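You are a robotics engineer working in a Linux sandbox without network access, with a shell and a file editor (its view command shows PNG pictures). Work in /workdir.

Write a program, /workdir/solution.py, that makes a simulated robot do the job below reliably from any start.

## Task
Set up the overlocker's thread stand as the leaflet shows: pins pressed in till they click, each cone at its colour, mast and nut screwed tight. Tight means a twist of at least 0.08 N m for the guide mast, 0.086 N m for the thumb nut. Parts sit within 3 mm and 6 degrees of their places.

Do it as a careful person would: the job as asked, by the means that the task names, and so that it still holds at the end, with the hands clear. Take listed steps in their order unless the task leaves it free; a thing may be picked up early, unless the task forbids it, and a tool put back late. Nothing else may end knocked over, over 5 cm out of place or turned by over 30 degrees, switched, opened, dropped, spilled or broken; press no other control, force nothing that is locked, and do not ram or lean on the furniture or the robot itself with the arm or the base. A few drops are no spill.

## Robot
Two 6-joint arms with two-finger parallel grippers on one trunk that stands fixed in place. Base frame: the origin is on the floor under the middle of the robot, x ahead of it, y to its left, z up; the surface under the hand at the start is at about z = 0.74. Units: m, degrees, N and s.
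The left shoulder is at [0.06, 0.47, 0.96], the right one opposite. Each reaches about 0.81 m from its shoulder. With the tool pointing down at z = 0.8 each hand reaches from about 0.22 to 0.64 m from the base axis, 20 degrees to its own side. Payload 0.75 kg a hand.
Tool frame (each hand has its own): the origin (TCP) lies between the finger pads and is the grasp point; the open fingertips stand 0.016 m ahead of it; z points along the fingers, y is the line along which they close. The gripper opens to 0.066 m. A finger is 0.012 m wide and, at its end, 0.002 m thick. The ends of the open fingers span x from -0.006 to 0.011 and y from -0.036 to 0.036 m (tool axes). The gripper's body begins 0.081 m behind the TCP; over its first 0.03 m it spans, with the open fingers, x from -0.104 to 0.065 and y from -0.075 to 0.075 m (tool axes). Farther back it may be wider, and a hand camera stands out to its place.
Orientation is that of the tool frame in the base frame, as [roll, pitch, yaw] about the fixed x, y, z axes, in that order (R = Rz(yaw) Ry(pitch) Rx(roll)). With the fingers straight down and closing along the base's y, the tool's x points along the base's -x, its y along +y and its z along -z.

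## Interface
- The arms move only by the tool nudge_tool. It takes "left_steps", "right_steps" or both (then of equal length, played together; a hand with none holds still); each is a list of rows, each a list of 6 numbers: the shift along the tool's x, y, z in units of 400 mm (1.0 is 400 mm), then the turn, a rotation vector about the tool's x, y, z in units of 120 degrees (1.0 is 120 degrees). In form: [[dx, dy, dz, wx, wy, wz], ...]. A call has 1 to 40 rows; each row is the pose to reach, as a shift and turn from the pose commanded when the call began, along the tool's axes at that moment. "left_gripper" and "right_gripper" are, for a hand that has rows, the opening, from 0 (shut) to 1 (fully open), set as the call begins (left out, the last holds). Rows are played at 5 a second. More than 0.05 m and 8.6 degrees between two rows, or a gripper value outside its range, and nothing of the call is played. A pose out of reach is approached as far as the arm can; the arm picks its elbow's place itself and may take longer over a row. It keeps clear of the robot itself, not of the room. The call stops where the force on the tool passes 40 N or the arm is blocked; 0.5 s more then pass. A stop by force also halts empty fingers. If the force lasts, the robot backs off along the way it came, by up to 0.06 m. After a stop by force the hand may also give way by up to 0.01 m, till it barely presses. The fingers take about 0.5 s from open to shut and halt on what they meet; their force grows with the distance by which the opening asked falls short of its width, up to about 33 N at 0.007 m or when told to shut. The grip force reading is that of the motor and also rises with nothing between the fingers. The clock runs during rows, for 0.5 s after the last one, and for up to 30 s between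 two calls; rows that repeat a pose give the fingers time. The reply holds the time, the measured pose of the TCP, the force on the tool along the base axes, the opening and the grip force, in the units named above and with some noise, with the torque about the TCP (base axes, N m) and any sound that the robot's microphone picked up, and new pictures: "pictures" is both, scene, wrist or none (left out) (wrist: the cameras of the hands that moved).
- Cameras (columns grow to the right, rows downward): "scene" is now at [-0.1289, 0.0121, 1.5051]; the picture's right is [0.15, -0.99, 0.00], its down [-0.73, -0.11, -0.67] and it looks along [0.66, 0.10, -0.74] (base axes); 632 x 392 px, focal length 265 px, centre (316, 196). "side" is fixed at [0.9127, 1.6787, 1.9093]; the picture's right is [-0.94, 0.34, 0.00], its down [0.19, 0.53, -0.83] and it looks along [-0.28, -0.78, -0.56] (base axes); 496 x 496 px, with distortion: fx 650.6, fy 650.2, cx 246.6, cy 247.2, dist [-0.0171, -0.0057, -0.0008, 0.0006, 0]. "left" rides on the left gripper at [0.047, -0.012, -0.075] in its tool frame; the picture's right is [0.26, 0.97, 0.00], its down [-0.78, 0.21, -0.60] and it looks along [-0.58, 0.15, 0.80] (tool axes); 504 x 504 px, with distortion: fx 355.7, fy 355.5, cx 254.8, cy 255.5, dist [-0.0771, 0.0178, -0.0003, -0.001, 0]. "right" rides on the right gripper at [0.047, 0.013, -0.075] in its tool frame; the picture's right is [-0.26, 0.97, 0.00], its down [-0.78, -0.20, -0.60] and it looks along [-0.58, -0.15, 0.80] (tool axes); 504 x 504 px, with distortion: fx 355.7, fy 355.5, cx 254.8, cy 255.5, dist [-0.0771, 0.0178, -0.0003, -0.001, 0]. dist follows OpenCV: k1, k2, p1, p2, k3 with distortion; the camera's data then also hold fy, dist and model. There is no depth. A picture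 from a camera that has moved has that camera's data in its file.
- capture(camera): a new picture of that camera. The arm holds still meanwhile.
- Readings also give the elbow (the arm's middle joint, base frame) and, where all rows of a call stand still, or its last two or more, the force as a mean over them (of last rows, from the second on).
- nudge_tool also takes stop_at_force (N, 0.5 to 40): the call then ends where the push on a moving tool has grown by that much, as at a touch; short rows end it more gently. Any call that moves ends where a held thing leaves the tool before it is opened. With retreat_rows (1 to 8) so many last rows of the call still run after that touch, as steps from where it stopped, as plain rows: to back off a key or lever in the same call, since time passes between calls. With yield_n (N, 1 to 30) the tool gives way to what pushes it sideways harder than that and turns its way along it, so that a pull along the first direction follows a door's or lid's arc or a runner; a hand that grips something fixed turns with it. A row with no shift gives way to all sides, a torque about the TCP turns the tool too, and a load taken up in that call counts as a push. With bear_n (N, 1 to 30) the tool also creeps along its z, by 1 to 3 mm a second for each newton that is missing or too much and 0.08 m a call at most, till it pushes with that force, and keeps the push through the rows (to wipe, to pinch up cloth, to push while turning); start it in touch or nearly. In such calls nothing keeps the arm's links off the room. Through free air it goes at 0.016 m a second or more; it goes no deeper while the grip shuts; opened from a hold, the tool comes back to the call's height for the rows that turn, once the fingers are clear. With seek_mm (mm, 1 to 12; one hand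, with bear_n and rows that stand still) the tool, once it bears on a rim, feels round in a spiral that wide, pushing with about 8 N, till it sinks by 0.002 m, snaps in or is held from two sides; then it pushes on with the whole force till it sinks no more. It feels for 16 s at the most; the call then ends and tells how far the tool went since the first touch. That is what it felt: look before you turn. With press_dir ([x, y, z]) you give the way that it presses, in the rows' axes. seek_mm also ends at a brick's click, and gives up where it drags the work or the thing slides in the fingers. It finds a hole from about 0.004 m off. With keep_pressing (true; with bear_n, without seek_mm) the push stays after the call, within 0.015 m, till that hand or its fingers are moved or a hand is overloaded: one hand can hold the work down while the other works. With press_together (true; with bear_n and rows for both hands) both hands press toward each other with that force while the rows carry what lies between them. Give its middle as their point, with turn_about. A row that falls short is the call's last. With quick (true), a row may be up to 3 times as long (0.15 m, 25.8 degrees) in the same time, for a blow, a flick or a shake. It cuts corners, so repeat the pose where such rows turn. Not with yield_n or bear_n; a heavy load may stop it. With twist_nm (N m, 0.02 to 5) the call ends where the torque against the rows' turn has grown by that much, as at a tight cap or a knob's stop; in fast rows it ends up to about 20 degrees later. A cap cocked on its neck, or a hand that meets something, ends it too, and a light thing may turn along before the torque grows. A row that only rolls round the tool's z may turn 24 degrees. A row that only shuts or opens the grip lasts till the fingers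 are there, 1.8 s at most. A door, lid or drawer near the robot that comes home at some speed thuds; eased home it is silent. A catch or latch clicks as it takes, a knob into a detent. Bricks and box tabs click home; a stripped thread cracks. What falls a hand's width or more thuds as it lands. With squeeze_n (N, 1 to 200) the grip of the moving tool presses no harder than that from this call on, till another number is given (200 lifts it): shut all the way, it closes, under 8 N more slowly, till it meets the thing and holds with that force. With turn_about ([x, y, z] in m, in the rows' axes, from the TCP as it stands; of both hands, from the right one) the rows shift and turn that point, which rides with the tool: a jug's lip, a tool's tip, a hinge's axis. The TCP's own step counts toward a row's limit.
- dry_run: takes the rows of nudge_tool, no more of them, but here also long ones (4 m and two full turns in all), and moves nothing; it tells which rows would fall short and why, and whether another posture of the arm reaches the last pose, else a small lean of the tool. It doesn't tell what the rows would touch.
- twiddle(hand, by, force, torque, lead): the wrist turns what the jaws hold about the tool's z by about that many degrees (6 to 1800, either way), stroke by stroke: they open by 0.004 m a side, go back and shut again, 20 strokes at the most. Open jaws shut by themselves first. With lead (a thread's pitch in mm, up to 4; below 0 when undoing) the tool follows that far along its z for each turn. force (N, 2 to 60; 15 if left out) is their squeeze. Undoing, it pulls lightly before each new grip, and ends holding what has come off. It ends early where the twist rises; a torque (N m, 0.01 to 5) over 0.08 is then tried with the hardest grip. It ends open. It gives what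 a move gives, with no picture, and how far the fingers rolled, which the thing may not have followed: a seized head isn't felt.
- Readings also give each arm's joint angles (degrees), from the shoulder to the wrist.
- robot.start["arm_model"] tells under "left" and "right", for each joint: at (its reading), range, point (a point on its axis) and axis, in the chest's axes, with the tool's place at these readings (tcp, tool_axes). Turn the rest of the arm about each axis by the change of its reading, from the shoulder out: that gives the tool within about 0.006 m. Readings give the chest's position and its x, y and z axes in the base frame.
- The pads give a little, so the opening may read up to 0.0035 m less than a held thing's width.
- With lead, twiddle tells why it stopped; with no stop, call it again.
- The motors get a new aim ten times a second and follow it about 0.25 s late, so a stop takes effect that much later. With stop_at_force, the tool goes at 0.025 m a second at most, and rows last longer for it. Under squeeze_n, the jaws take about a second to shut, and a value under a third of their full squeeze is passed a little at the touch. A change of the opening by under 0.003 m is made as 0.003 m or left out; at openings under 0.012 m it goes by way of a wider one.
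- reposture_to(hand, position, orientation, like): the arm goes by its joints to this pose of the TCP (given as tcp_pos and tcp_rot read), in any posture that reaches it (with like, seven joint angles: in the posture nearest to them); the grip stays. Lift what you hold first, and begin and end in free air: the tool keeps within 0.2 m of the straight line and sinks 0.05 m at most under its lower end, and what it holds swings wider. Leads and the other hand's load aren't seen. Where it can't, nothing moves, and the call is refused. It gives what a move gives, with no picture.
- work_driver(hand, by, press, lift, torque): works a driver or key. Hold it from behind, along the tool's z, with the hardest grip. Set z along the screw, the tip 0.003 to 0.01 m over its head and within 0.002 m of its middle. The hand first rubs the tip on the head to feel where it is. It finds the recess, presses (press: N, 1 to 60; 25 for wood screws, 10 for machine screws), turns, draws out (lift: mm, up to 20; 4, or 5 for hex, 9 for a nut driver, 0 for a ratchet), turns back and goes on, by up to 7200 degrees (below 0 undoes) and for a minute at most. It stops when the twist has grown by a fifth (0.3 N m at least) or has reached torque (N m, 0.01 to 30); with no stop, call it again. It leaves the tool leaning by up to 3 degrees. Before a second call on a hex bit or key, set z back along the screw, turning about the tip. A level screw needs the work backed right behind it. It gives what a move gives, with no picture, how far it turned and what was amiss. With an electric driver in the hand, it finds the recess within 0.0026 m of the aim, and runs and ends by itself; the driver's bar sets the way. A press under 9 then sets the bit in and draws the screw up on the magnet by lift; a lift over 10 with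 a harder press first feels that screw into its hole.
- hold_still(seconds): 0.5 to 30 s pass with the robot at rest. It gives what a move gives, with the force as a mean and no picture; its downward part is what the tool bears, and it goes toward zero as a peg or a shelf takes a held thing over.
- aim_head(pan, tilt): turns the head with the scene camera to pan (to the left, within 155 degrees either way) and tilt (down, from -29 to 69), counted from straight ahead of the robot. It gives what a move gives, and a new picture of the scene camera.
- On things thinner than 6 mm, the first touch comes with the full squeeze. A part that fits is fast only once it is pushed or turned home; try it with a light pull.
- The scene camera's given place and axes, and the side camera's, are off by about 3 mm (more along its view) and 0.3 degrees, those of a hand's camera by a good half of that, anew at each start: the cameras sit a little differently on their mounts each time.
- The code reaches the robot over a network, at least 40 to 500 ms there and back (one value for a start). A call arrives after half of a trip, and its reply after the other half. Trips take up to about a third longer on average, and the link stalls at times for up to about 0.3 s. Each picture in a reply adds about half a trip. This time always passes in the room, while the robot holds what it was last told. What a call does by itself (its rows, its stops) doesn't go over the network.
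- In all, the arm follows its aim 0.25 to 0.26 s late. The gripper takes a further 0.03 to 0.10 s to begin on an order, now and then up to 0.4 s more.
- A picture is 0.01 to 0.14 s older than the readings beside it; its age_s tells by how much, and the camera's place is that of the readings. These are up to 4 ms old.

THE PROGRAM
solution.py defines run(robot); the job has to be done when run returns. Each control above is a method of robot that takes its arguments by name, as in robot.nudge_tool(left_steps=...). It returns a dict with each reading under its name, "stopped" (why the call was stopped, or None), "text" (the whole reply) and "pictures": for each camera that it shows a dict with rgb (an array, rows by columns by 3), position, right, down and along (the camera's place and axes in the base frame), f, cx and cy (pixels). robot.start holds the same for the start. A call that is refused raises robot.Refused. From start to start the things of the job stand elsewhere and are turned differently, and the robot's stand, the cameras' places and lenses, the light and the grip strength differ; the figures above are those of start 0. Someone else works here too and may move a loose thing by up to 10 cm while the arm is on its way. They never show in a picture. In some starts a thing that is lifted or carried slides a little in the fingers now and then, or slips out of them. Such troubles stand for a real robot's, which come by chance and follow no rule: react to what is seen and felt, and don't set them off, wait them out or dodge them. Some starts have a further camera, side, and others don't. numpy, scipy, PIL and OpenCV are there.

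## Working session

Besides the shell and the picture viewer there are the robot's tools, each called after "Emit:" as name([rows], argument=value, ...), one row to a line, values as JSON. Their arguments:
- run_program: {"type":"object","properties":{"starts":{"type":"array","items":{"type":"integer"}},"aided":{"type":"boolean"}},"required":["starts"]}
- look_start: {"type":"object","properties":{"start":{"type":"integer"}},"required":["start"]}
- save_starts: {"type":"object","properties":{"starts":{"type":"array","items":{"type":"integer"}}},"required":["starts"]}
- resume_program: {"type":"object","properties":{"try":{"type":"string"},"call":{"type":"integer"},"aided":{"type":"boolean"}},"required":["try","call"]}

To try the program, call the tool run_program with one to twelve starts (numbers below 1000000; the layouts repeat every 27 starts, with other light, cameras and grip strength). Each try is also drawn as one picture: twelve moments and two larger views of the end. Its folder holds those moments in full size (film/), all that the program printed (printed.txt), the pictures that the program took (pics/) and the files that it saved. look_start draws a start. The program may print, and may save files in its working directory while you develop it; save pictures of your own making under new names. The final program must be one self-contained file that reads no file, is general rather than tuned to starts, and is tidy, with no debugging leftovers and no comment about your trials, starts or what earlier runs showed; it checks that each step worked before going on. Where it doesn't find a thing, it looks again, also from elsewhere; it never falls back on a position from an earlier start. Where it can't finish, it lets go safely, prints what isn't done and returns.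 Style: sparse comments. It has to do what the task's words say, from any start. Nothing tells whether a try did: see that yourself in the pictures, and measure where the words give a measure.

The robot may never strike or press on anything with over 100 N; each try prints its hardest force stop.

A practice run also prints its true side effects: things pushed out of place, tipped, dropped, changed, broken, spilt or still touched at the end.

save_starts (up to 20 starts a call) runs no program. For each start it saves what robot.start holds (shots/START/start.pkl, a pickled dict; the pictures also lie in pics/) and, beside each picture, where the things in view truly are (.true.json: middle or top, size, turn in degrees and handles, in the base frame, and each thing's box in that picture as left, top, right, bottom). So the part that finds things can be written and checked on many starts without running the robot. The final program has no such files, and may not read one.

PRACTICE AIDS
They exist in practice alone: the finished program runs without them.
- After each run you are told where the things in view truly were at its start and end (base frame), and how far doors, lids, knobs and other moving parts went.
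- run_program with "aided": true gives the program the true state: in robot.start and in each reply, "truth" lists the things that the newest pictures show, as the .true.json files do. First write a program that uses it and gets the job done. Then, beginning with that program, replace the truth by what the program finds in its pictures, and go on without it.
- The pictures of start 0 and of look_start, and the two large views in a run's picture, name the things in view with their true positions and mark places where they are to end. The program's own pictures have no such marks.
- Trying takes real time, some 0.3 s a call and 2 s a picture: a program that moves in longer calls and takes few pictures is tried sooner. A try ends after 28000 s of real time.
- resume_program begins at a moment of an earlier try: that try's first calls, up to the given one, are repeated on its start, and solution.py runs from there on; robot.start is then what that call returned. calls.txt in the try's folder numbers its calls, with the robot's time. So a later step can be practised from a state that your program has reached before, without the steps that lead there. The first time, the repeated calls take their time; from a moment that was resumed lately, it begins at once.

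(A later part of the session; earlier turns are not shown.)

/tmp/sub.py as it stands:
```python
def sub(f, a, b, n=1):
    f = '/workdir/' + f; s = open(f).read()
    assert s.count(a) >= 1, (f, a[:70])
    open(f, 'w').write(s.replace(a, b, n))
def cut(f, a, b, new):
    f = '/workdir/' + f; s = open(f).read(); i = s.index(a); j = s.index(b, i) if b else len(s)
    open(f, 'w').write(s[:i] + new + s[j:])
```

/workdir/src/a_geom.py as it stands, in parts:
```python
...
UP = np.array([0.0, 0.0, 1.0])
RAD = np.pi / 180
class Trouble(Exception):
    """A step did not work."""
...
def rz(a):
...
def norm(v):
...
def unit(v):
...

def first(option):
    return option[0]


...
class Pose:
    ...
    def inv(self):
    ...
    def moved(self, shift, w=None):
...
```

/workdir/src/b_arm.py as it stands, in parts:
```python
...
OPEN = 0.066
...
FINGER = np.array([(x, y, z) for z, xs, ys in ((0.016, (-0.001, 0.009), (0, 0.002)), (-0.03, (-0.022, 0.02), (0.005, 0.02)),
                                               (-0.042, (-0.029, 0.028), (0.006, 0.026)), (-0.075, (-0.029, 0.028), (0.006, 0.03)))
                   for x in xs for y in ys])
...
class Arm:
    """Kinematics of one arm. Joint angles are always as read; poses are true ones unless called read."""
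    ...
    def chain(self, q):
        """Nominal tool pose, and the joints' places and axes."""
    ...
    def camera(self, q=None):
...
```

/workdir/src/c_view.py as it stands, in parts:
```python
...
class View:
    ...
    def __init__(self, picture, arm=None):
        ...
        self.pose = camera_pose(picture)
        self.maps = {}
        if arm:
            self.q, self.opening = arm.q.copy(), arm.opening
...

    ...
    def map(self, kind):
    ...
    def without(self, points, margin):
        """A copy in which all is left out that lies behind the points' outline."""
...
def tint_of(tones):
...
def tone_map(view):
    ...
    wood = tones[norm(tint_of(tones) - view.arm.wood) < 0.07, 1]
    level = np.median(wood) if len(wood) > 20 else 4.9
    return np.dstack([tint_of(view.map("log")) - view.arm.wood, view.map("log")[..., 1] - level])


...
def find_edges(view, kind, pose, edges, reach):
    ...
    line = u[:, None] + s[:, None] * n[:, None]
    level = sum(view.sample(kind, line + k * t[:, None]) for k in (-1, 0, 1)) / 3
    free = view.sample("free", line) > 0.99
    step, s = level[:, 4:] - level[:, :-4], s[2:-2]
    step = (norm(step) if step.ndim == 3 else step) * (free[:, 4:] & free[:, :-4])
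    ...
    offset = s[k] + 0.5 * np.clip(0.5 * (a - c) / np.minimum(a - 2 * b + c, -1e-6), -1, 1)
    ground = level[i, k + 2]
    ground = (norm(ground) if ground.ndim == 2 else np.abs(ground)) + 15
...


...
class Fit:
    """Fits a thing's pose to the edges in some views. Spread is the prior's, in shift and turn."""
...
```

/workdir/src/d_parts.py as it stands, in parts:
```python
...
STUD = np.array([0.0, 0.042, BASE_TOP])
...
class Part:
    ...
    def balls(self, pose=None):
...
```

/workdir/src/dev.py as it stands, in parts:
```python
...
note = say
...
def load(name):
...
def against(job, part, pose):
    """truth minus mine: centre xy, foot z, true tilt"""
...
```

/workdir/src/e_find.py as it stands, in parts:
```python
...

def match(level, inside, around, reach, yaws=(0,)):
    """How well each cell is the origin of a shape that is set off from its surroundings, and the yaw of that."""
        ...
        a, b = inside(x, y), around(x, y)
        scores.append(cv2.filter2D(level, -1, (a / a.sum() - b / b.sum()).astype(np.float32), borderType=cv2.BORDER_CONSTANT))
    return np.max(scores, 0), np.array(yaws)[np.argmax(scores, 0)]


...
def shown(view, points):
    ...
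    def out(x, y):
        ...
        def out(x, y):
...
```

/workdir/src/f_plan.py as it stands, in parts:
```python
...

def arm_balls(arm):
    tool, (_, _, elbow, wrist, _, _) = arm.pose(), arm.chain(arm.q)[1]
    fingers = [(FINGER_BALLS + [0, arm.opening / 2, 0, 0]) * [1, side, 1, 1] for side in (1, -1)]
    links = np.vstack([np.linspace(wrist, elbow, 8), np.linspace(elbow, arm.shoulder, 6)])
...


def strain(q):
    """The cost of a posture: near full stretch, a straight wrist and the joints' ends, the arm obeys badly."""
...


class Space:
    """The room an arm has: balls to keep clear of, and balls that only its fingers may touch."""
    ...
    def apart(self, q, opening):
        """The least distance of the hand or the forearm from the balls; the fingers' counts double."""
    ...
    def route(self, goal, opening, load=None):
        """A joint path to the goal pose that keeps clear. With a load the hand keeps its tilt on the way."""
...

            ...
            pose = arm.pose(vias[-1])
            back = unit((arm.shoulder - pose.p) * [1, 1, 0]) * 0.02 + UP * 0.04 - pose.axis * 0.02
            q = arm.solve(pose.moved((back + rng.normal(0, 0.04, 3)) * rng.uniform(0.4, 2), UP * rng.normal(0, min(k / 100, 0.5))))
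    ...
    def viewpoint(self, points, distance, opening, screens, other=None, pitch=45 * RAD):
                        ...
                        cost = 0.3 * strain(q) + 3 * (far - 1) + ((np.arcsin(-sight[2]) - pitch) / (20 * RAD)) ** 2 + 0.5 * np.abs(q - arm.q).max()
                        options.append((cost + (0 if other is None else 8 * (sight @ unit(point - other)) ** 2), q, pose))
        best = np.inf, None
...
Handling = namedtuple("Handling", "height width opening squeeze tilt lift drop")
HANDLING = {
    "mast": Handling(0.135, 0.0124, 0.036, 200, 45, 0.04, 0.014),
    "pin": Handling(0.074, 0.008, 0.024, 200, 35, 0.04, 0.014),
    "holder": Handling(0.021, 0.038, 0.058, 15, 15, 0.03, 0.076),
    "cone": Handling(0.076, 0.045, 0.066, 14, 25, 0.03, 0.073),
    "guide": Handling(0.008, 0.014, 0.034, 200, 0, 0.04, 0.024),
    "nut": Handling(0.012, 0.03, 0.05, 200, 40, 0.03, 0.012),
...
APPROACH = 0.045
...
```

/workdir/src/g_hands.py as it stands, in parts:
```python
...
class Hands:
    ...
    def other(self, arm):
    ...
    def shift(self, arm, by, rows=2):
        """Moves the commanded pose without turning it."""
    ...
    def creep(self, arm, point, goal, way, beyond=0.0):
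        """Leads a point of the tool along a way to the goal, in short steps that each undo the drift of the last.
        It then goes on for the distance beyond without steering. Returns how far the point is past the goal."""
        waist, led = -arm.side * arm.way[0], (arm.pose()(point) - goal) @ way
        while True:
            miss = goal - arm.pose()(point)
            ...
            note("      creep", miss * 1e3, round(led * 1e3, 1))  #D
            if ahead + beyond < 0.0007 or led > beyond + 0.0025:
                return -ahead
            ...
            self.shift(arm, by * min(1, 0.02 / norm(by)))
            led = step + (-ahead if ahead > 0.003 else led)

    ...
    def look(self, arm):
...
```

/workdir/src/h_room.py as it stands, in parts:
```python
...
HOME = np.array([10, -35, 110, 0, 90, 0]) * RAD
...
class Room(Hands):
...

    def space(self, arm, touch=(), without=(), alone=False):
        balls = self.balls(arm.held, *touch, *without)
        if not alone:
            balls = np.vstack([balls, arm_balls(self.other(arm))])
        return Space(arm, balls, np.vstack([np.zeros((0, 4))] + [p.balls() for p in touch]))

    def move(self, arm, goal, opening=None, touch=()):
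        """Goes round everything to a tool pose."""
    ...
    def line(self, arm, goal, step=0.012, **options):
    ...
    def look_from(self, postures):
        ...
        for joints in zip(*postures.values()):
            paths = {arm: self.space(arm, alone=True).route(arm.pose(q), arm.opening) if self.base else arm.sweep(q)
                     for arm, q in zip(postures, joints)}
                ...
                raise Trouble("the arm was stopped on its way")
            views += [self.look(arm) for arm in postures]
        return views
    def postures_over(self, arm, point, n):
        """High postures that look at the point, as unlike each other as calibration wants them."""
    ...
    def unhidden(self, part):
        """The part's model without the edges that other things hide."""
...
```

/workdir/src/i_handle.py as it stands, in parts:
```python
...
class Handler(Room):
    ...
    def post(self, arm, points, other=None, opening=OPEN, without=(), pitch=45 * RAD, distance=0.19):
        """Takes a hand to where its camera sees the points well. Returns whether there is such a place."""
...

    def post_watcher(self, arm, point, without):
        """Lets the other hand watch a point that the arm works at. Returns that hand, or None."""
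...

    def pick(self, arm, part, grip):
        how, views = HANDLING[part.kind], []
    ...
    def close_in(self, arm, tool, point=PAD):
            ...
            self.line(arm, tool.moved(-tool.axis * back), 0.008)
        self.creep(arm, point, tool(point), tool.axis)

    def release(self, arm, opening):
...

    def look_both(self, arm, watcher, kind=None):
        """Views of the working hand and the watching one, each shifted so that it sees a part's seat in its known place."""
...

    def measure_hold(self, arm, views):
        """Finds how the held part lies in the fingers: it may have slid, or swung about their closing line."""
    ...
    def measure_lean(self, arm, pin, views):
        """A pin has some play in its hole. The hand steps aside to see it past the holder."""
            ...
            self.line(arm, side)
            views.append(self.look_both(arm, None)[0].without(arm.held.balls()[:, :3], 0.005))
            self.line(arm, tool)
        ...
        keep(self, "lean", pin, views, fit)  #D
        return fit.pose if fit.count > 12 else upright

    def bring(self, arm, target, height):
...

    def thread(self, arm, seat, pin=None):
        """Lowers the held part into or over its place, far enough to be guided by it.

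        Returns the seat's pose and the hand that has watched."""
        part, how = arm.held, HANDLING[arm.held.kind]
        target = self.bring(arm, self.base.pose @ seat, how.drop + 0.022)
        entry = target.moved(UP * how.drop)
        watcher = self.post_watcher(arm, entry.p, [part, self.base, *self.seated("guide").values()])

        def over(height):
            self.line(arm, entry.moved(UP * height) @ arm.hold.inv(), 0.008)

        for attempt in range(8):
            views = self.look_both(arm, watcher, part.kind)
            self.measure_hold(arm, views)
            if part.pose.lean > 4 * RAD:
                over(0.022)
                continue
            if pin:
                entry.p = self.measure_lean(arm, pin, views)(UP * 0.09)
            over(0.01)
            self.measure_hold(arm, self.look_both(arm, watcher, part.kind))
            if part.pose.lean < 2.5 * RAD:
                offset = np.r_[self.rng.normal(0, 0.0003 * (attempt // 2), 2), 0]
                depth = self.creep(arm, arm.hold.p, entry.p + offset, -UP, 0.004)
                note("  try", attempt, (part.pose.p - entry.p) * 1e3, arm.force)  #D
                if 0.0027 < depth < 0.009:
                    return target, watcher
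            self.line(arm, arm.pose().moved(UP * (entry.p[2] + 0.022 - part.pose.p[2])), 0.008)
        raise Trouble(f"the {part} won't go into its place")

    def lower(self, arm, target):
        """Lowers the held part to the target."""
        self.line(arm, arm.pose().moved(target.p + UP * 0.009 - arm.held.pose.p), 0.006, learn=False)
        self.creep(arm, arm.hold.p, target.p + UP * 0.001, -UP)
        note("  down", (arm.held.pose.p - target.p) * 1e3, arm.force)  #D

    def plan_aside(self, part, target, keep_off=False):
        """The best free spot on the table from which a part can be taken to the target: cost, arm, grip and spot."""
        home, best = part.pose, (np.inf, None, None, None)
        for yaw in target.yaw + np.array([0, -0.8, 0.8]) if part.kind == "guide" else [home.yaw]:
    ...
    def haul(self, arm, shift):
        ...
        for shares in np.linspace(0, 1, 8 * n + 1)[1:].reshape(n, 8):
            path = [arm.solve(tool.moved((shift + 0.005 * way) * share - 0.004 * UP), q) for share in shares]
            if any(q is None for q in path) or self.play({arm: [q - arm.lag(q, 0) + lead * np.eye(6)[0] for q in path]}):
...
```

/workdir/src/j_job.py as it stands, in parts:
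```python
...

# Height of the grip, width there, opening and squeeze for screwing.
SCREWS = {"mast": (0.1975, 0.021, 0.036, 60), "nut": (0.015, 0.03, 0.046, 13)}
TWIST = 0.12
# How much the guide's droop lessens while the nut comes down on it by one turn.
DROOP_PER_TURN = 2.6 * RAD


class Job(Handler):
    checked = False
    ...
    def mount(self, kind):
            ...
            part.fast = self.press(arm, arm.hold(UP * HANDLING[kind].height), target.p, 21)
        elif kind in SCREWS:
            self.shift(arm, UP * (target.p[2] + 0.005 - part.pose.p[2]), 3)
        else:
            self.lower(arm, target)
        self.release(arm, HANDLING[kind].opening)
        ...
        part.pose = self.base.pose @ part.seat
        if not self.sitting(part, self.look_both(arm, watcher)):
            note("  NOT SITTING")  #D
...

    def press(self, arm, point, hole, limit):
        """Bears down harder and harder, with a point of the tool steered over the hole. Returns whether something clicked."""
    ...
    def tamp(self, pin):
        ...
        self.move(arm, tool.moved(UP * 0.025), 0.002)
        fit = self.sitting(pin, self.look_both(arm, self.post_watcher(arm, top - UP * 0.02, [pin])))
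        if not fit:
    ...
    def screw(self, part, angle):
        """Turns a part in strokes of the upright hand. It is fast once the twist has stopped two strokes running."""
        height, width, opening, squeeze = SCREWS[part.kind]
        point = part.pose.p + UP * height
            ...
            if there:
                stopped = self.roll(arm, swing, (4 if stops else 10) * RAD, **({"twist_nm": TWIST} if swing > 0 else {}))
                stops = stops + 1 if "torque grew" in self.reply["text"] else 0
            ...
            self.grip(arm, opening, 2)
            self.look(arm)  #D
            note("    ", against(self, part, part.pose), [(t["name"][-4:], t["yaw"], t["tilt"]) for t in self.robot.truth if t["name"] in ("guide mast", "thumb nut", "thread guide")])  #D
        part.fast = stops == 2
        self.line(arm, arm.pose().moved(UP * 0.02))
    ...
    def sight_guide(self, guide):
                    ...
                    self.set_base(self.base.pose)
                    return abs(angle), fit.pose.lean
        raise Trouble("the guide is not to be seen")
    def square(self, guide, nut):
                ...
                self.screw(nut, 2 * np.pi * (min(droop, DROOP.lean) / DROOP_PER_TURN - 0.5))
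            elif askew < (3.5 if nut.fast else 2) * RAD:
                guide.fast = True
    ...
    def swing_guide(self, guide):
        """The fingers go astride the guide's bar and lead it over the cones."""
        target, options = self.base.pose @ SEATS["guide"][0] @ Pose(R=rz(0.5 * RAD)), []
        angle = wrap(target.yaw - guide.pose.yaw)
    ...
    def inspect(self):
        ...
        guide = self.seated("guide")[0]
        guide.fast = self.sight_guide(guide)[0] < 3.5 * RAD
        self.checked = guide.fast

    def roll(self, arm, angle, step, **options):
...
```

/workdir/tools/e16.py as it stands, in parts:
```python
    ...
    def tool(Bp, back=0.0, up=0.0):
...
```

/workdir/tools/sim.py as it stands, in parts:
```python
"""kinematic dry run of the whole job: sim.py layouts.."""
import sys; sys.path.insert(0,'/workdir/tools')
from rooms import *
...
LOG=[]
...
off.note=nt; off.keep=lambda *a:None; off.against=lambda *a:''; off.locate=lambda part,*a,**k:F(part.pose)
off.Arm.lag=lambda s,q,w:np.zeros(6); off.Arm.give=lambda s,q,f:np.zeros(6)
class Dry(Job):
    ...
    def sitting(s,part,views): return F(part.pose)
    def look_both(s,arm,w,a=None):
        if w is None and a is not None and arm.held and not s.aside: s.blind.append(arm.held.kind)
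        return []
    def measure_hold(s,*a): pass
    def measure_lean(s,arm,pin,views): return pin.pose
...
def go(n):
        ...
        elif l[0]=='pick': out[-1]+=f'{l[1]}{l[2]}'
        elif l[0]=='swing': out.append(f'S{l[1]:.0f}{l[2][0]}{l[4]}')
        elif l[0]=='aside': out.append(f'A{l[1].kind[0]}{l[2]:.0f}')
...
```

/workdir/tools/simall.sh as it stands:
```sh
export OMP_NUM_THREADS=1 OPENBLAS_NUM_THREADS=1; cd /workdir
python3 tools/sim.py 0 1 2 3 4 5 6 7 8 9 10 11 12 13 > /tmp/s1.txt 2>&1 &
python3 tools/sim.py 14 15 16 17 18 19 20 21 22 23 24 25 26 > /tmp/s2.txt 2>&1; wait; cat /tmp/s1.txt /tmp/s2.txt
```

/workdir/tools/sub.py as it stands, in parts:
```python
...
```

View /workdir/v/a.png

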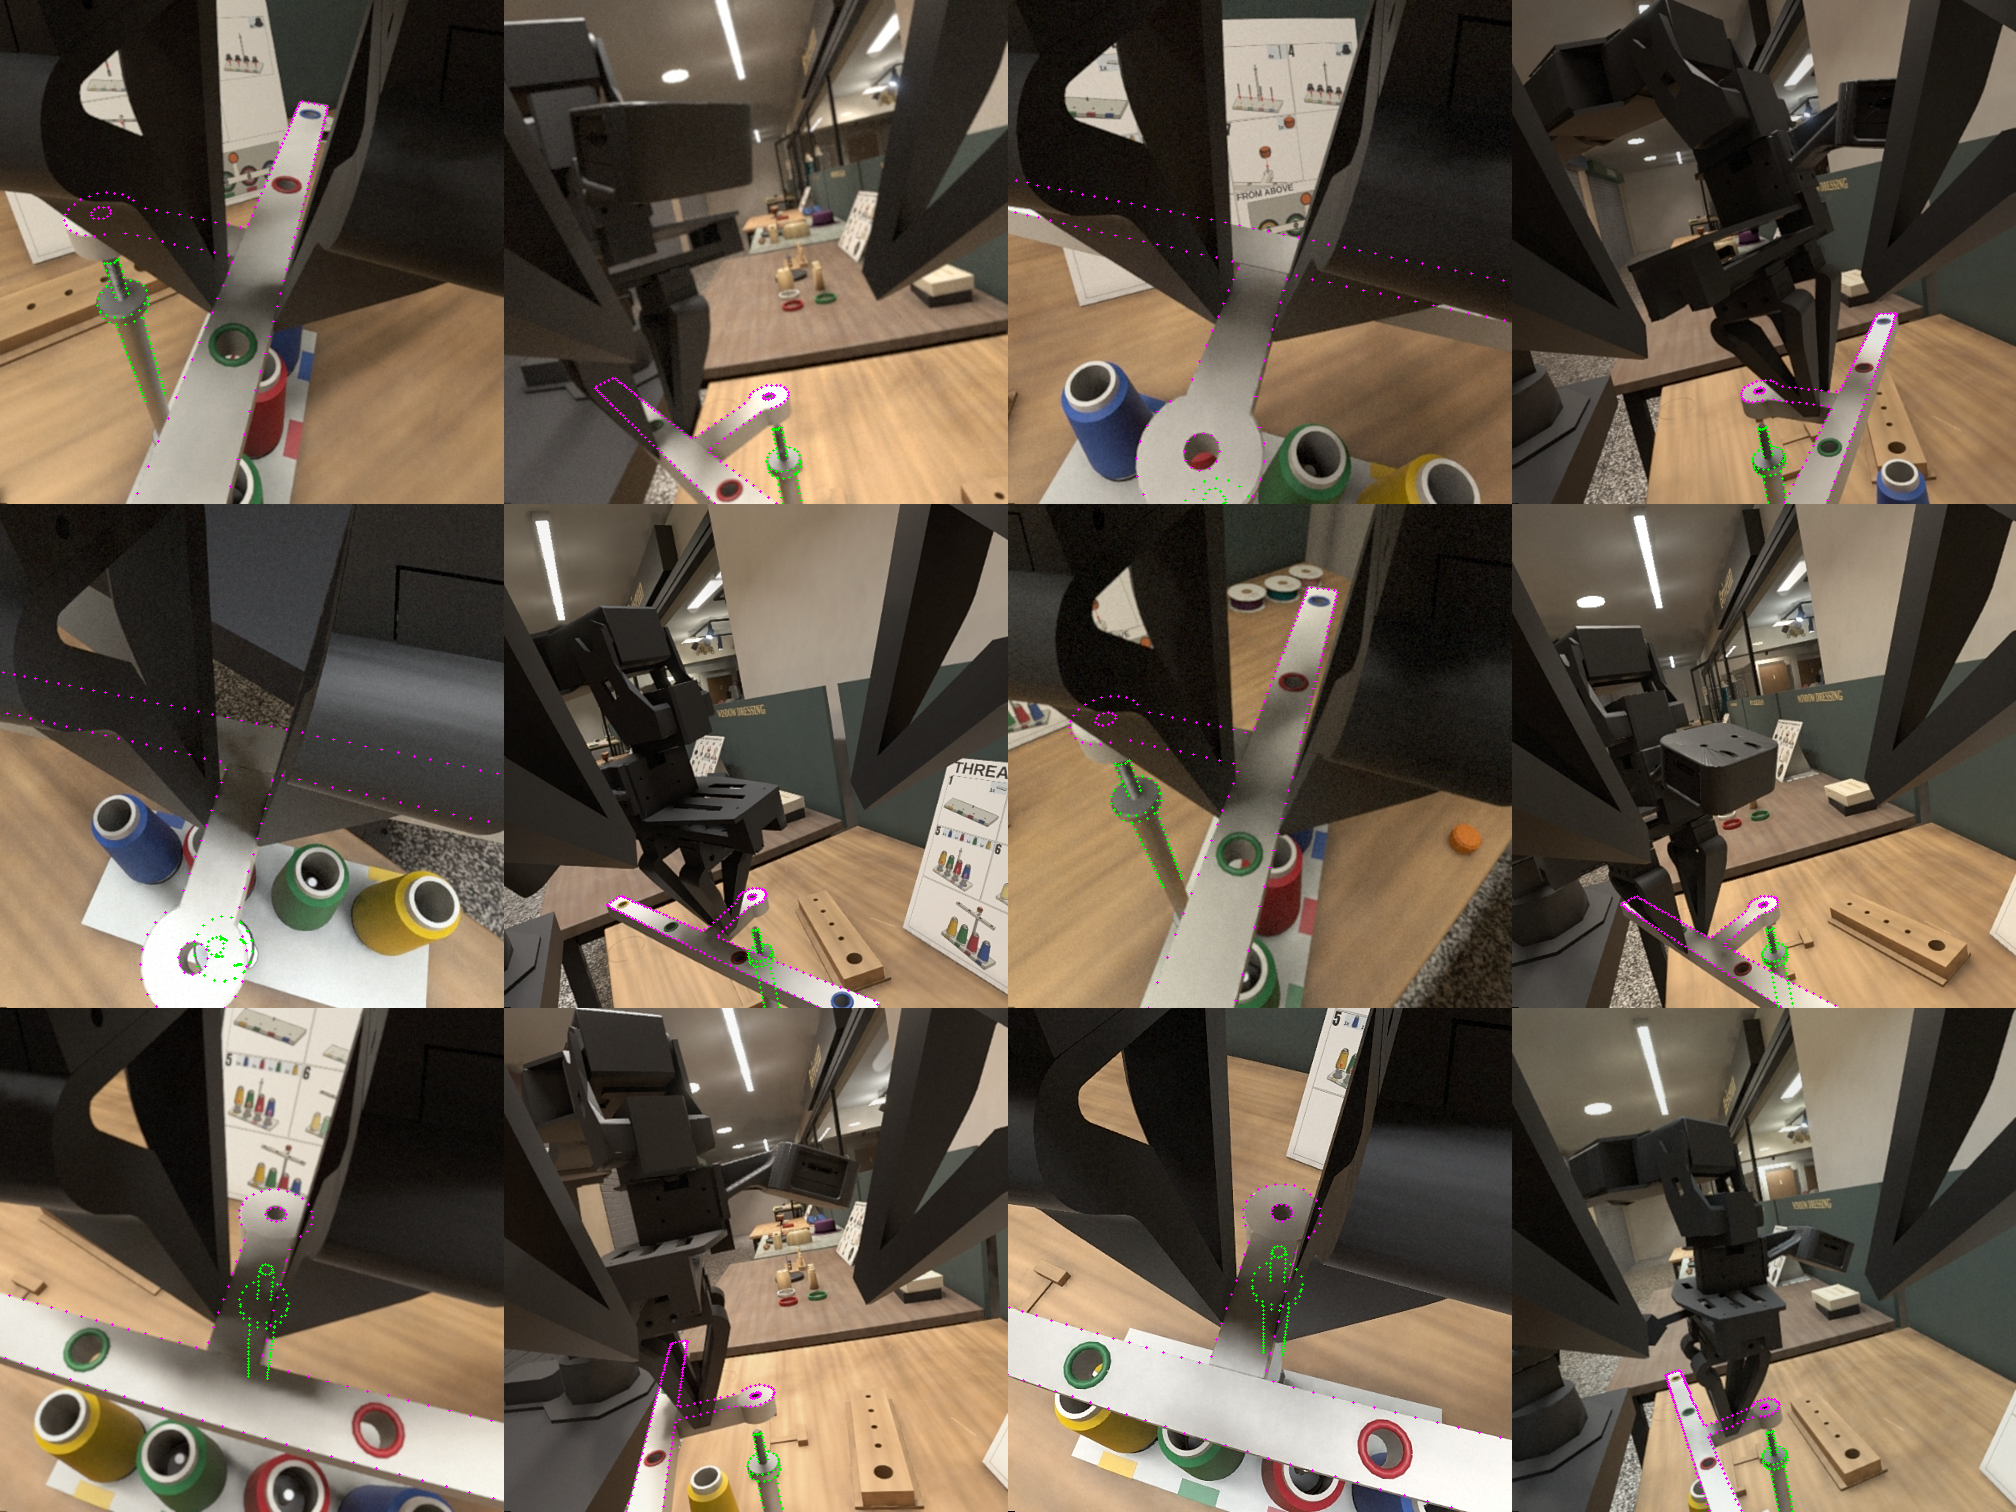

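```bash
cd /workdir
cat > /tmp/p1.py <<'E'
import sys; sys.path.insert(0,'/workdir/tools')
from sub import *
sub('src/a_geom.py','''def first(option):''','''def level(v):
    return unit(np.multiply(v, [1, 1, 0]))


def first(option):''')
sub('src/c_view.py','''    level = np.median(wood) if len(wood) > 20 else 4.9
    return np.dstack([tint_of(view.map("log")) - view.arm.wood, view.map("log")[..., 1] - level])''','''    light = np.median(wood) if len(wood) > 20 else 4.9
    return np.dstack([tint_of(view.map("log")) - view.arm.wood, view.map("log")[..., 1] - light])''')
sub('src/c_view.py','level = sum(view.sample','values = sum(view.sample')
sub('src/c_view.py','step, s = level[:, 4:] - level[:, :-4], s[2:-2]','step, s = values[:, 4:] - values[:, :-4], s[2:-2]')
sub('src/c_view.py','ground = level[i, k + 2]','ground = values[i, k + 2]')
sub('src/c_view.py','''        self.maps = {}
        if arm:''','''        self.maps, self.anchored = {}, False
        if arm:''')
sub('src/e_find.py','def match(level, inside','def match(image, inside')
sub('src/e_find.py','cv2.filter2D(level, -1','cv2.filter2D(image, -1')
sub('src/f_plan.py','8 * (sight @ unit(point - other)) ** 2','14 * (level(sight) @ level(point - other)) ** 2')
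sub('src/f_plan.py','back = unit((arm.shoulder - pose.p) * [1, 1, 0]) * 0.02','back = level(arm.shoulder - pose.p) * 0.02')
sub('src/f_plan.py','"guide": Handling(0.008, 0.014, 0.034,','"guide": Handling(0.008, 0.014, 0.028,')
# creep
sub('src/g_hands.py','''        waist, led = -arm.side * arm.way[0], (arm.pose()(point) - goal) @ way
''','''        waist = -arm.side * arm.way[0]
        sent = led = (arm.pose()(point) - goal) @ way
''')
sub('src/g_hands.py','''or led > beyond + 0.0025:''','''or led > beyond + 0.0025 or sent + ahead > 0.009:''')
sub('src/g_hands.py','''            led = step + (-ahead if ahead > 0.003 else led)''','''            sent, led = sent + step, step + (-ahead if ahead > 0.003 else led)''')
sub('src/i_handle.py','''        self.creep(arm, point, tool(point), tool.axis)
''','''        if self.creep(arm, point, tool(point), tool.axis) < -0.004:
            self.line(arm, tool.moved(-tool.axis * APPROACH))
            raise Trouble("something is in the fingers' way")
''')
cut('src/i_handle.py','    def post_watcher(','    def pick(','''    def post_watcher(self, arm, point, across):
        """Lets the other hand watch a point that the arm works at, across the line from an eye. Returns that hand, or None."""
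        near = [p for p in self.parts if p is arm.held or p.kind == "guide" or norm((p.pose.p - point)[:2]) < 0.012]
        points, watcher = point + np.outer([-0.005, 0.005, 0.015], UP), self.other(arm)
        return watcher if self.post(watcher, points, across, OPEN, [self.base, *near], 30 * RAD) else None

''')
cut('src/i_handle.py','    def look_both(','    def measure_hold(','''    def glance(self, eye, arm, kind):
        """A hand's view of the arm's work, shifted so that it sees the seat for a kind of part in its known place."""
        view = self.look(eye)
        if eye is not arm:
            side = np.sign(arm.pose().inv()(eye.camera().p)[1])
            view = view.without(arm.pose()((FINGER[:12] + [0, arm.opening / 2, 0]) * [1, side, 1]), 0.001)
        model = {"guide": mast_model, "nut": stud_model}.get(kind)
        pose = self.base.pose @ Pose(STUD) if model else self.base.pose
        clear = view.without(arm.held.balls()[:, :3], 0.004) if arm.held and kind != "guide" else view
        fit = Fit(model or self.unhidden(self.base), [clear], pose, np.r_[[0.0015] * 3, [0.001] * 3], (6, 3, 2.5))
        note("    anchor", view.arm.name, fit.count, round(fit.share, 2), (fit.pose.p - pose.p) * 1e3)  #D
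        if fit.count > 12 and fit.share > 0.3:
            view.pose, view.anchored = pose @ fit.pose.inv() @ view.pose, True
        return view

    def look_both(self, arm, watcher, kind=None):
        return [self.glance(eye, arm, kind) for eye in (arm, watcher) if eye]

''')
sub('src/i_handle.py','views.append(self.look_both(arm, None)[0].without(','views.append(self.glance(arm, arm, "holder").without(')
sub('src/i_handle.py','''        return fit.pose if fit.count > 12 else upright
''','''        if fit.count <= 12:
            raise Trouble("the pin is not to be seen")
        return fit.pose
''')
cut('src/i_handle.py','    def thread(','    def lower(','''    def thread(self, arm, seat, pin=None):
        """Lowers the held part into or over its place, far enough to be guided by it.

        Returns the seat's pose and the hand that has watched."""
        part, kind, how = arm.held, arm.held.kind, HANDLING[arm.held.kind]
        target = self.bring(arm, self.base.pose @ seat, how.drop + 0.022)
        entry, tries = target.moved(UP * how.drop), 0
        watcher = self.post_watcher(arm, entry.p, arm.camera().p)

        def over(height):
            self.line(arm, entry.moved(UP * height) @ arm.hold.inv(), 0.008)

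        for _ in range(8):
            views = self.look_both(arm, watcher, kind)
            if watcher and not any(view.anchored for view in views):
                raise Trouble(f"the place of the {part} is not where it was")
            self.measure_hold(arm, views)
            if part.pose.lean > 4 * RAD:
                over(0.022)
                continue
            if pin:
                entry.p = self.measure_lean(arm, pin, views)(UP * 0.09)
            over(0.01)
            views = self.look_both(arm, watcher, kind)
            blind = kind != "cone" and not views[0].anchored or kind in ("mast", "pin") and not shown(views[0], part.pose.p)
            if watcher and (blind or tries) and self.post_watcher(arm, entry.p, watcher.camera().p):
                views = views[int(blind):] + [self.glance(watcher, arm, kind)]
            self.measure_hold(arm, views)
            if part.pose.lean < 2.5 * RAD:
                if self.enter(arm, watcher, entry.p + np.r_[self.rng.normal(0, 0.0003 * (tries // 2), 2), 0]):
                    return target, watcher
                tries += 1
            self.line(arm, arm.pose().moved(UP * (entry.p[2] + 0.022 - part.pose.p[2])), 0.008)
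        raise Trouble(f"the {part} won't go into its place")

    def enter(self, arm, watcher, entry):
        """Feels whether the held part's foot gets past the entry, then looks that it has not just given way in the fingers."""
        part = arm.held
        depth = self.creep(arm, arm.hold.p, entry, -UP, 0.004)
        note("  try", (part.pose.p - entry) * 1e3, arm.force)  #D
        if not 0.0027 < depth < 0.009:
            return False
        if part.kind in ("pin", "cone"):
            return True
        self.shift(arm, UP * (depth - min(HANDLING[part.kind].drop - 0.005, 0.009)), 3)
        self.measure_hold(arm, self.look_both(arm, watcher, part.kind))
        note("  in", (part.pose.p - entry) * 1e3, arm.force)  #D
        return entry[2] - part.pose.p[2] > 0.0035

''')
sub('src/j_job.py','''        elif kind in SCREWS:
            self.shift(arm, UP * (target.p[2] + 0.005 - part.pose.p[2]), 3)
        else:
''','''        elif kind not in SCREWS:
''')
cut('src/j_job.py','        if not self.sitting(part, self.look_both(arm, watcher)):','    def press(','''        if not self.sitting(part, self.look_both(arm, watcher, kind)):
            self.parts.remove(part)
            raise Trouble(f"the {part} has not stayed in its place")
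        note("  left", part, against(self, part, part.pose))  #D

''')
sub('src/j_job.py','self.post_watcher(arm, top - UP * 0.02, [pin])','self.post_watcher(arm, top - UP * 0.02, arm.camera().p)')
sub('src/j_job.py','''# Height of the grip, width there, opening and squeeze for screwing.
SCREWS = {"mast": (0.1975, 0.021, 0.036, 60), "nut": (0.015, 0.03, 0.046, 13)}
TWIST = 0.12
''','''# Height of the grip, width there, opening, squeeze and twist for screwing. The mast must be the tighter one.
SCREWS = {"mast": (0.1975, 0.021, 0.036, 60, 0.15), "nut": (0.015, 0.03, 0.046, 13, 0.12)}
''')
sub('src/j_job.py','height, width, opening, squeeze = SCREWS','height, width, opening, squeeze, twist = SCREWS')
sub('src/j_job.py','{"twist_nm": TWIST}','{"twist_nm": twist}')
sub('src/i_handle.py','(shift + 0.005 * way) * share','(shift + 0.009 * way) * share')
E
python /tmp/p1.py; grep -h -A3 "stroke.* [12]$" runs/042_start{1,4,6,10,12,14}/out.txt | grep -v "^--\|CHECK\|STEP\|fetch\|pick\|kept\|creep" | cut -c1-150 | head -70
```

```text
  stroke 150 [ 0.05 -1.04 -4.38] 0.0211 -0.18 95 [ 0.55 -0.63 -6.14] 1
     T:-0.2,0.8,z0.0,tilt0/0.0 [('uide', 85.0, 0), ('mast', -22.0, 0), (' nut', 169.0, 0)]
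  stroke 24 [-0.2 -0.7 -6.3] 0.021 -0.17 -17 [-1.07  0.25 -0.05] 2
     T:-0.2,0.8,z0.0,tilt0/0.0 [('uide', 85.0, 0), ('mast', -24.0, 0), (' nut', 169.0, 0)]
  stroke 150 [ 2.31 -1.25 21.46] 0.029 -0.15 -124 [-0.67 -0.71 -1.81] 1
     T:-0.2,0.8,z-0.0,tilt0/0.0 [('uide', -47.0, 0), ('mast', -24.0, 0), (' nut', 148.0, 0)]
    HEARD 1263 stopped in row 7 (left hand): the torque grew by the amount asked; the commanded pose is now the measured one
  stroke 24 [-1.27  0.   -2.02] 0.0286 -0.23 -5 [ 0.26 -0.67 -1.99] 2
     T:-0.2,0.8,z-0.0,tilt0/0.0 [('uide', -46.0, 0), ('mast', -23.0, 0), (' nut', 146.0, 0)]
  stroke 150 [-0.44 -0.42 -5.55] 0.0207 -0.17 96 [ 1.02  1.08 -6.57] 1
     T:-0.2,-0.0,z0.0,tilt0/0.0 [('uide', -88.0, 0), ('mast', -123.0, 0), (' nut', 124.0, 0)]
  stroke 24 [ 0.1   1.24 -6.7 ] 0.0209 -0.17 -18 [-0.08  0.21 -0.88] 2
     T:-0.2,-0.0,z0.0,tilt0/0.0 [('uide', -88.0, 0), ('mast', -128.0, 0), (' nut', 124.0, 0)]
  stroke 150 [ 0.32 -0.49 22.05] 0.0285 -0.19 68 [-0.16  0.35  0.59] 1
     T:-0.2,-0.0,z0.0,tilt0/0.0 [('uide', -79.0, 0), ('mast', -127.0, 0), (' nut', -10.0, 0)]
    HEARD 1071 stopped in row 3 (left hand): the torque grew by the amount asked; the commanded pose is now the measured one
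  stroke 24 [-0.49  0.64  0.84] 0.0285 -0.18 -21 [-0.24  0.53  0.86] 2
     T:-0.2,-0.0,z0.0,tilt0/0.0 [('uide', -80.0, 0), ('mast', -128.0, 0), (' nut', -11.0, 0)]
  stroke 150 [-1.66 -0.24 -6.19] 0.0208 -0.15 100 [-0.58 -0.51 -2.3 ] 1
     T:0.4,0.3,z0.0,tilt0/0.0 [('uide', 37.0, 9), ('mast', -109.0, 0), (' nut', -159.0, 0)]
    HEARD 287 stopped in row 3 (left hand): the torque grew by the amount asked; the commanded pose is now the measured one
  stroke 24 [-1.38  0.43 -2.54] 0.0208 -0.16 -19 [-0.87  0.11 -2.38] 2
     T:0.4,0.3,z0.0,tilt0/0.0 [('uide', 37.0, 9), ('mast', -107.0, 0), (' nut', -159.0, 0)]
  stroke 150 [ 0.04 -0.56 23.82] 0.0287 -0.08 15 [-0.82  1.68 -2.29] 1
     T:0.4,0.3,z0.0,tilt0/0.0 [('uide', -45.0, 0), ('mast', -109.0, 0), (' nut', -45.0, 0)]
    HEARD 1155 stopped in row 3 (left hand): the torque grew by the amount asked; the commanded pose is now the measured one
  stroke 24 [-0.43  1.4  -2.53] 0.0285 -0.11 -18 [-1.19  1.31 -2.58] 2
     T:0.4,0.3,z0.0,tilt0/0.0 [('uide', -45.0, 0), ('mast', -109.0, 0), (' nut', -43.0, 0)]
  stroke 150 [ 0.2   1.86 -5.49] 0.0208 -0.13 98 [-0.09  0.22 -6.46] 1
     T:-0.3,-0.6,z0.0,tilt0/0.0 [('uide', -43.0, 3), ('mast', -129.0, 0), (' nut', -140.0, 0)]
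  stroke 24 [-0.2   0.31 -6.4 ] 0.0208 -0.14 -14 [-0.63  0.67 -1.29] 2
     T:-0.3,-0.6,z0.0,tilt0/0.0 [('uide', -43.0, 3), ('mast', -132.0, 0), (' nut', -140.0, 0)]
  stroke 150 [-0.29  0.31  2.6 ] 0.0288 -0.1 -98 [-0.63 -0.5   0.36] 1
     T:-0.3,0.4,z0.0,tilt0/0.0 [('uide', 48.0, 0), ('mast', -132.0, 0), (' nut', -105.0, 0)]
    HEARD 1087 stopped in row 4 (left hand): the torque grew by the amount asked; the commanded pose is now the measured one
  stroke 24 [-1.32  0.44 -0.79] 0.0285 -0.11 -14 [-1.32  1.17 -0.67] 2
     T:-0.3,0.4,z0.0,tilt0/0.0 [('uide', 48.0, 0), ('mast', -132.0, 0), (' nut', -104.0, 0)]
  stroke 150 [-1.74 -0.55 -5.51] 0.0208 -0.19 93 [-0.82 -0.77 -6.33] 1
     T:0.6,-0.1,z-0.0,tilt0/0.0 [('uide', 141.0, 7), ('mast', -133.0, 0), (' nut', -45.0, 0)]
  stroke 24 [-1.32 -0.78 -6.4 ] 0.0208 -0.17 -19 [ 0.04 -0.5  -0.1 ] 2
     T:0.6,-0.1,z-0.0,tilt0/0.0 [('uide', 141.0, 7), ('mast', -134.0, 0), (' nut', -45.0, 0)]
  stroke 19 [-0.43 -0.03 -0.04] 0.0293 -0.15 3 [-0.4   0.47  0.45] 1
     T:0.6,-0.1,z0.0,tilt0/0.0 [('uide', -65.0, 0), ('mast', -133.0, 0), (' nut', 99.0, 0)]
    HEARD 973 stopped in row 4 (left hand): the torque grew by the amount asked; the commanded pose is now the measured one
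  stroke 24 [-1.23  0.72  0.42] 0.0285 -0.19 -12 [-1.63  0.98  0.65] 2
     T:0.6,-0.1,z0.0,tilt0/0.0 [('uide', -68.0, 0), ('mast', -135.0, 0), (' nut', 97.0, 0)]
  askew 87 0.92 -1.9 [0.27 0.72 0.13] T:0.4,-0.4,z0.2,tilt0/0.2 yaw-2
  stroke 150 [-0.06  1.04 -5.25] 0.0212 -0.18 89 [-0.43 -0.51 -6.06] 1
     T:-0.8,0.5,z-0.0,tilt0/0.0 [('uide', -92.0, 0), ('mast', -107.0, 0), (' nut', -70.0, 0)]
    HEARD 212 stopped in row 3 (left hand): the torque grew by the amount asked; the commanded pose is now the measured one
  stroke 24 [-0.54  0.18 -5.4 ] 0.0208 -0.18 -18 [-0.02  0.24 -5.48] 2
     T:-0.8,0.5,z-0.0,tilt0/0.0 [('uide', -92.0, 0), ('mast', -111.0, 0), (' nut', -70.0, 0)]
  stroke 148 [ 0.7   0.21 22.68] 0.0288 -0.1 146 [ 0.42 -0.09 -3.46] 1
     T:-0.8,-0.5,z0.0,tilt0/0.0 [('uide', -57.0, 0), ('mast', -111.0, 0), (' nut', 60.0, 0)]
    HEARD 1254 stopped in row 7 (left hand): the torque grew by the amount asked; the commanded pose is now the measured one
  stroke 24 [-0.12  0.76 -3.18] 0.0288 -0.13 -5 [ 0.68 -0.85 -2.89] 2
     T:-0.8,-0.5,z0.0,tilt0/0.0 [('uide', -56.0, 0), ('mast', -110.0, 0), (' nut', 59.0, 0)]
  askew 91 0.95 -0.8 [0.34 0.81 0.12] T:-0.3,-0.0,z0.1,tilt0/0.2 yaw0
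```

```bash
cd /workdir && cat > /tmp/m1.py <<'E'
import sys; sys.path.insert(0,'/workdir/tools')
from off import *
J=load('/workdir/runs/042_start1/ck_shift.pkl')
print(J.base.pose.p)
G=[]
for t in range(40):
    for a in J.arms: a.q=HOME.copy(); a.opening=OPEN
    P={a:J.postures_over(a,J.base.pose.p,2) for a in J.arms}
    for joints in zip(*P.values()):
        paths={a:J.space(a,alone=True).route(a.pose(q),a.opening) for a,q in zip(P,joints)}
        n=max(map(len,paths.values())); g=[]
        for k in range(n):
            for a in J.arms: a.q=paths[a][min(k,len(paths[a])-1)]
            g.append(Space(J.right,arm_balls(J.left)).apart(J.right.q,OPEN))
        G.append((round(min(g),3),n,int(np.argmin(g)),round(max(q[2] for q in paths[J.right])/RAD),round(max(q[4] for q in paths[J.right])/RAD),(J.right.q/RAD).round()))
for g in sorted(G,key=first)[:6]: print(g)
print(); 
for g in sorted(G,key=lambda g:-g[3])[:6]: print(g)
E
python /tmp/m1.py; cat runs/042_start1/printed.txt | cut -c1-300 | tail; ls runs/042_start1/film runs/042_start1/pics | head -30
```

```text
[0.35 0.02 0.74]
(np.float64(-0.036), 31, 13, 106, 103, array([  38.,   22.,   49.,   14.,  103., -121.]))
(np.float64(-0.036), 34, 14, 111, 90, array([  35.,   15.,   63.,   19.,   90., -118.]))
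(np.float64(-0.036), 31, 14, 114, 103, array([114., -11., 114., -45.,  77., 104.]))
(np.float64(-0.036), 35, 16, 101, 99, array([120.,  -0., 101., -44.,  86., 120.]))
(np.float64(-0.036), 30, 15, 111, 97, array([  44.,   21.,   54.,    7.,   97., -108.]))
(np.float64(-0.033), 35, 13, 109, 82, array([  31.,   14.,   77.,   23.,   82., -111.]))

(np.float64(0.442), 18, 13, 144, 89, array([105., -47., 144., -41.,  59.,  91.]))
(np.float64(0.032), 34, 21, 142, 100, array([  41.,   18.,   51.,   10.,  100., -120.]))
(np.float64(0.019), 36, 15, 140, 93, array([118., -36., 140., -50.,  69., 114.]))
(np.float64(0.449), 17, 14, 139, 89, array([108., -49., 139., -39.,  73.,  53.]))
(np.float64(0.058), 30, 17, 137, 87, array([  40.,   19.,   66.,   14.,   87., -110.]))
(np.float64(0.079), 35, 4, 134, 92, array([112., -30., 134., -48.,  70.,  99.]))
runs/042_start1/film:
00_0s.png
01_52s.png
02_102s.png
03_252s.png
04_403s.png
05_628s.png
06_883s.png
07_1097s.png
08_1351s.png
09_1852s.png
10_2280s.png
11_2587s.png

runs/042_start1/pics:
000_left.json
000_left.png
000_right.json
000_right.png
000_scene.json
000_scene.png
000_side.json
000_side.png
004_left.json
004_left.png
005_right.json
005_right.png
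007_left.json
007_left.png
008_right.json
```

```bash
cd /workdir && cat > /tmp/p2.py <<'E'
import sys; sys.path.insert(0,'/workdir/tools')
from sub import *
sub('src/f_plan.py','''def arm_balls(arm):
    tool, (_, _, elbow, wrist, _, _) = arm.pose(), arm.chain(arm.q)[1]
''','''def arm_balls(arm, q):
    tool, (_, _, elbow, wrist, _, _) = arm.pose(q), arm.chain(q)[1]
''')
sub('src/f_plan.py','''def strain(q):''','''def crossing(paths):
    """Whether two arms would come close if they ran their paths at once."""
    (a, ours), (b, theirs) = paths.items()
    return any(Space(a, arm_balls(b, theirs[min(k, len(theirs) - 1)])).apart(ours[min(k, len(ours) - 1)], OPEN) < 0.05
               for k in range(max(len(ours), len(theirs))))


def strain(q):''')
sub('src/h_room.py','''        if not alone:
            balls = np.vstack([balls, arm_balls(self.other(arm))])
''','''        if not alone:
            balls = np.vstack([balls, self.other_balls(arm)])
''')
sub('src/h_room.py','''    def space(self, arm,''','''    def other_balls(self, arm):
        other = self.other(arm)
        return arm_balls(other, other.q)

    def space(self, arm,''')
sub('src/i_handle.py','arm_balls(self.other(arm))','self.other_balls(arm)')
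cut('src/h_room.py','            paths = {arm: self.space(arm, alone=True)','            views += [self.look(arm) for arm in postures]','''            paths = {arm: self.space(arm, alone=len(postures) == 2).route(arm.pose(q), arm.opening) for arm, q in zip(postures, joints)}
            if len(paths) == 2 and crossing(paths):
                for arm, q in zip(postures, joints):
                    self.move(arm, arm.pose(q))
            elif self.follow(paths):
                raise Trouble("the arm was stopped on its way")
''')
sub('src/j_job.py','''                    return abs(angle), fit.pose.lean''','''                    return angle, fit.pose.lean''')
sub('src/j_job.py','''            elif askew < (3.5 if nut.fast else 2) * RAD:''','''            elif abs(askew) < ASKEW if nut.fast else abs(askew - LEAD) < 1.5 * RAD:''')
sub('src/j_job.py','Pose(R=rz(0.5 * RAD))','Pose(R=rz(LEAD))')
sub('src/j_job.py','''DROOP_PER_TURN = 2.6 * RAD
''','''DROOP_PER_TURN = 2.6 * RAD
# The guide's turn against the base: what is set before the nut takes it along, and what may be left.
LEAD, ASKEW = 1.2 * RAD, 4.2 * RAD
''')
sub('src/j_job.py','''        guide.fast = self.sight_guide(guide)[0] < 3.5 * RAD
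        self.checked = guide.fast
''','''        guide.fast = self.checked = abs(self.sight_guide(guide)[0]) < ASKEW
        if not guide.fast:
            raise Trouble("the guide is askew")
''')
sub('src/j_job.py','''            self.look(arm)  #D
            note("    ", against(self, part, part.pose), [(t["name"][-4:], t["yaw"], t["tilt"]) for t in self.robot.truth if t["name"] in ("guide mast", "thumb nut", "thread guide")])  #D
''','''            stops and self.look(arm) and note("    ", against(self, part, part.pose), [(t["name"][-4:], t["yaw"], t["tilt"]) for t in self.robot.truth if t["name"] in ("guide mast", "thumb nut", "thread guide")])  #D
''')
sub('tools/sim.py','''    def look_both(s,arm,w,a=None):
        if w is None and a is not None and arm.held and not s.aside: s.blind.append(arm.held.kind)
        return []
''','''    def glance(s,eye,arm,kind):
        v=types.SimpleNamespace(anchored=not(eye is arm and kind in('mast','guide')),pose=eye.camera()); return v
    def post_watcher(s,arm,point,across):
        w=super().post_watcher(arm,point,across)
        if not w: s.blind.append(arm.held.kind)
        else: LOG.append(('w',round(np.arccos(level(point-across)@level(point-w.camera().p))/RAD),round(norm(point-w.camera().p)*100)))
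        return w
''')
sub('tools/sim.py',"off.Arm.lag=","_shown=off.shown; off.shown=lambda v,p:True\noff.Arm.lag=")
sub('tools/sim.py',"        elif l[0]=='swing'","        elif l[0]=='w': out[-1]+=f'/{l[1]}' if out[-1][0] in 'mpgn' or not 50<l[1]<130 else ''\n        elif l[0]=='swing'")
E
python /tmp/p2.py; cat tools/rooms.py | head -40; export OMP_NUM_THREADS=1; (python tools/sim.py 1 4 5 > /tmp/s1.txt 2>&1 & python tools/sim.py 7 14 16 > /tmp/s2.txt 2>&1; wait); cat /tmp/s1.txt /tmp/s2.txt
```

```text
import sys; sys.path.insert(0,'/workdir/tools')
from off import *
import off; off.note=lambda *a:None
KIND={v:k for k,v in NAME.items()}
def room(s):
    fs=sorted(f for f in glob.glob('/workdir/runs/*/ck_look.pkl') if int(f.split('_start')[1].split('/')[0])%27==s and f>'/workdir/runs/027')
    if fs or os.path.exists(f'/tmp/room{s}.pkl'):
        r=load(fs[-1] if fs else f'/tmp/room{s}.pkl'); r.__class__=Job
        for a in r.arms: a.q=HOME.copy()
        r.real=True; return r
    class R_: start=pickle.load(open(f'/workdir/shots/{s}/start.pkl','rb'))
    r=Job(R_); r.real=False; cols=list(COLOURS); np.random.default_rng(s).shuffle(cols)
    for a in r.arms: a.q=HOME.copy()
    r.clear=(GRID[...,0]>0.18)&(GRID[...,0]<0.68); fixed=[]
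    for t in truth(s):
        k=KIND[t['name']]; P=flat(*t['centre'][:2],t['yaw']*RAD,t['foot_top_z'][0])
        if k=='base': r.base=Part(k,P); continue
        if k=='guide': P=P@Pose((0,0.027,t['centre'][2]-0.006-P.p[2]))
        p=Part(k,P,cols.pop() if k=='cone' else None); r.parts.append(p)
        if k in('pin','mast'):
            r.clear&=norm((GRID-P.p)[...,:2])>0.038; fixed.append(np.c_[circle(P.p*[1,1,0]+UP*(TABLE+.014),.022,8)[:,:3],np.full(8,.014)])
        if k=='guide':
            for b in p.balls(): r.clear&=norm((GRID-b[:3])[...,:2])>0.016
    r.fixed=np.vstack(fixed); return r
def draw(r,poses=(),way=(),S=2.2,txt=''):
    im=cv2.resize(np.dstack([r.clear*220]*3).astype(np.uint8),None,fx=S,fy=S,interpolation=cv2.INTER_NEAREST)
    def px(p): return ((np.array(p)[...,:2]-GRID[0,0,:2])/CELL*S)[...,::-1].round().astype(np.int32)
    box=np.array([(-.15,-.06,0),(.15,-.06,0),(.15,.06,0),(-.15,.06,0)])
    for P,c in [(r.base.pose,(0,0,0))]+[(P,(255,0,0)) for P in poses[-1:]]:
        cv2.polylines(im,[px(P(box))],True,c,1); cv2.circle(im,tuple(px(P(STUD)).tolist()),3,c,-1)
    for p in r.loose():
        if p.kind in STANDING: cv2.circle(im,tuple(px(p.pose.p).tolist()),int(RADIUS[p.kind]/CELL*S),{'holder':(80,80,80),'cone':(0,160,0),'nut':(0,120,255)}[p.kind],-1 if p not in way else 2)
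    for a in r.arms: cv2.circle(im,tuple(px(a.shoulder).tolist()),int(0.49/CELL*S),(0,0,255),1)
    im=np.ascontiguousarray(im[::-1,::-1][int(30*S):,int(25*S):-int(45*S)]); cv2.putText(im,txt,(5,20),0,.6,(0,0,255),2); return im
1 0.58/0.50 Ah2l5 Ah5l25 An3r25 D4r12cm Ah0l5 D3l6cm m2l45/91/45 p1l35/88 p1l25/91 p1l25/88 p1l35/95 h2l15 h2r15 h1r5 h0l15 c1r15 c2r35 c0r15 c0r15 g6l15/98/75 n1r25/87 S1r1   46s
4 0.49/0.66 Ah1l5 Ah0l15 D1l11cm m1l35/93/60 p1l25/95 p1l15/99 p1l25/95 p0l25/85 h2l15 h2l15 h0l5 h1l5 c7 Ac3r15 c0l15 c1r25 c1l25 c0r25 g0l1/77/15 n2r45/95 S1l1   34s
5 0.49/0.69 D0l6cm m1l35/88/75 p1l25/118 p1l25/101 p1l25/98 p0l25/90 h2l15 h2l5 h3l35 h1r15 c9 Ac1r25 c0l15 c2r45 c1r35 c4r25 g1l5/68/15 n1l25/84 S1l1   23s
7 0.49/0.62 Ah5r5 D5l18cm m1l35/95/90 p1l15/93 p1l25/82 p1l25/93 p0l25/84 h3r25 h2l35 h3l35 h0r5 c2r45 c1r35 c1r15 c0r25 g1l10/101/45 n2r35/83 S1l1   23s
14 0.50/0.68 Ah0l5 Ah0l15 Ah4r15 D5l16cm D1l2cm m1l35/88/75 p1l25/105 p1l25/99 p1l25/89 p0l25/90 h2l15 h2l15 h0l5 h0r15 c4r45 c1r35 c1r35 c0r25 g0l1/57/0 n3r45/84 S1l1   29s
16 0.49/0.70 D2l12cm m1l35/91/75 p1l25/89 p1l25/127 p1l25/104 p0l25/94 h2l5 h3l35 h6 Ah1r5 h0l15 h4r35 c15 Ac1r25 c0l15 c3r45 c1r35 c0r25 g0l1/72/15 n8 An4r25 n2l25/87 S1l1   40s
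```

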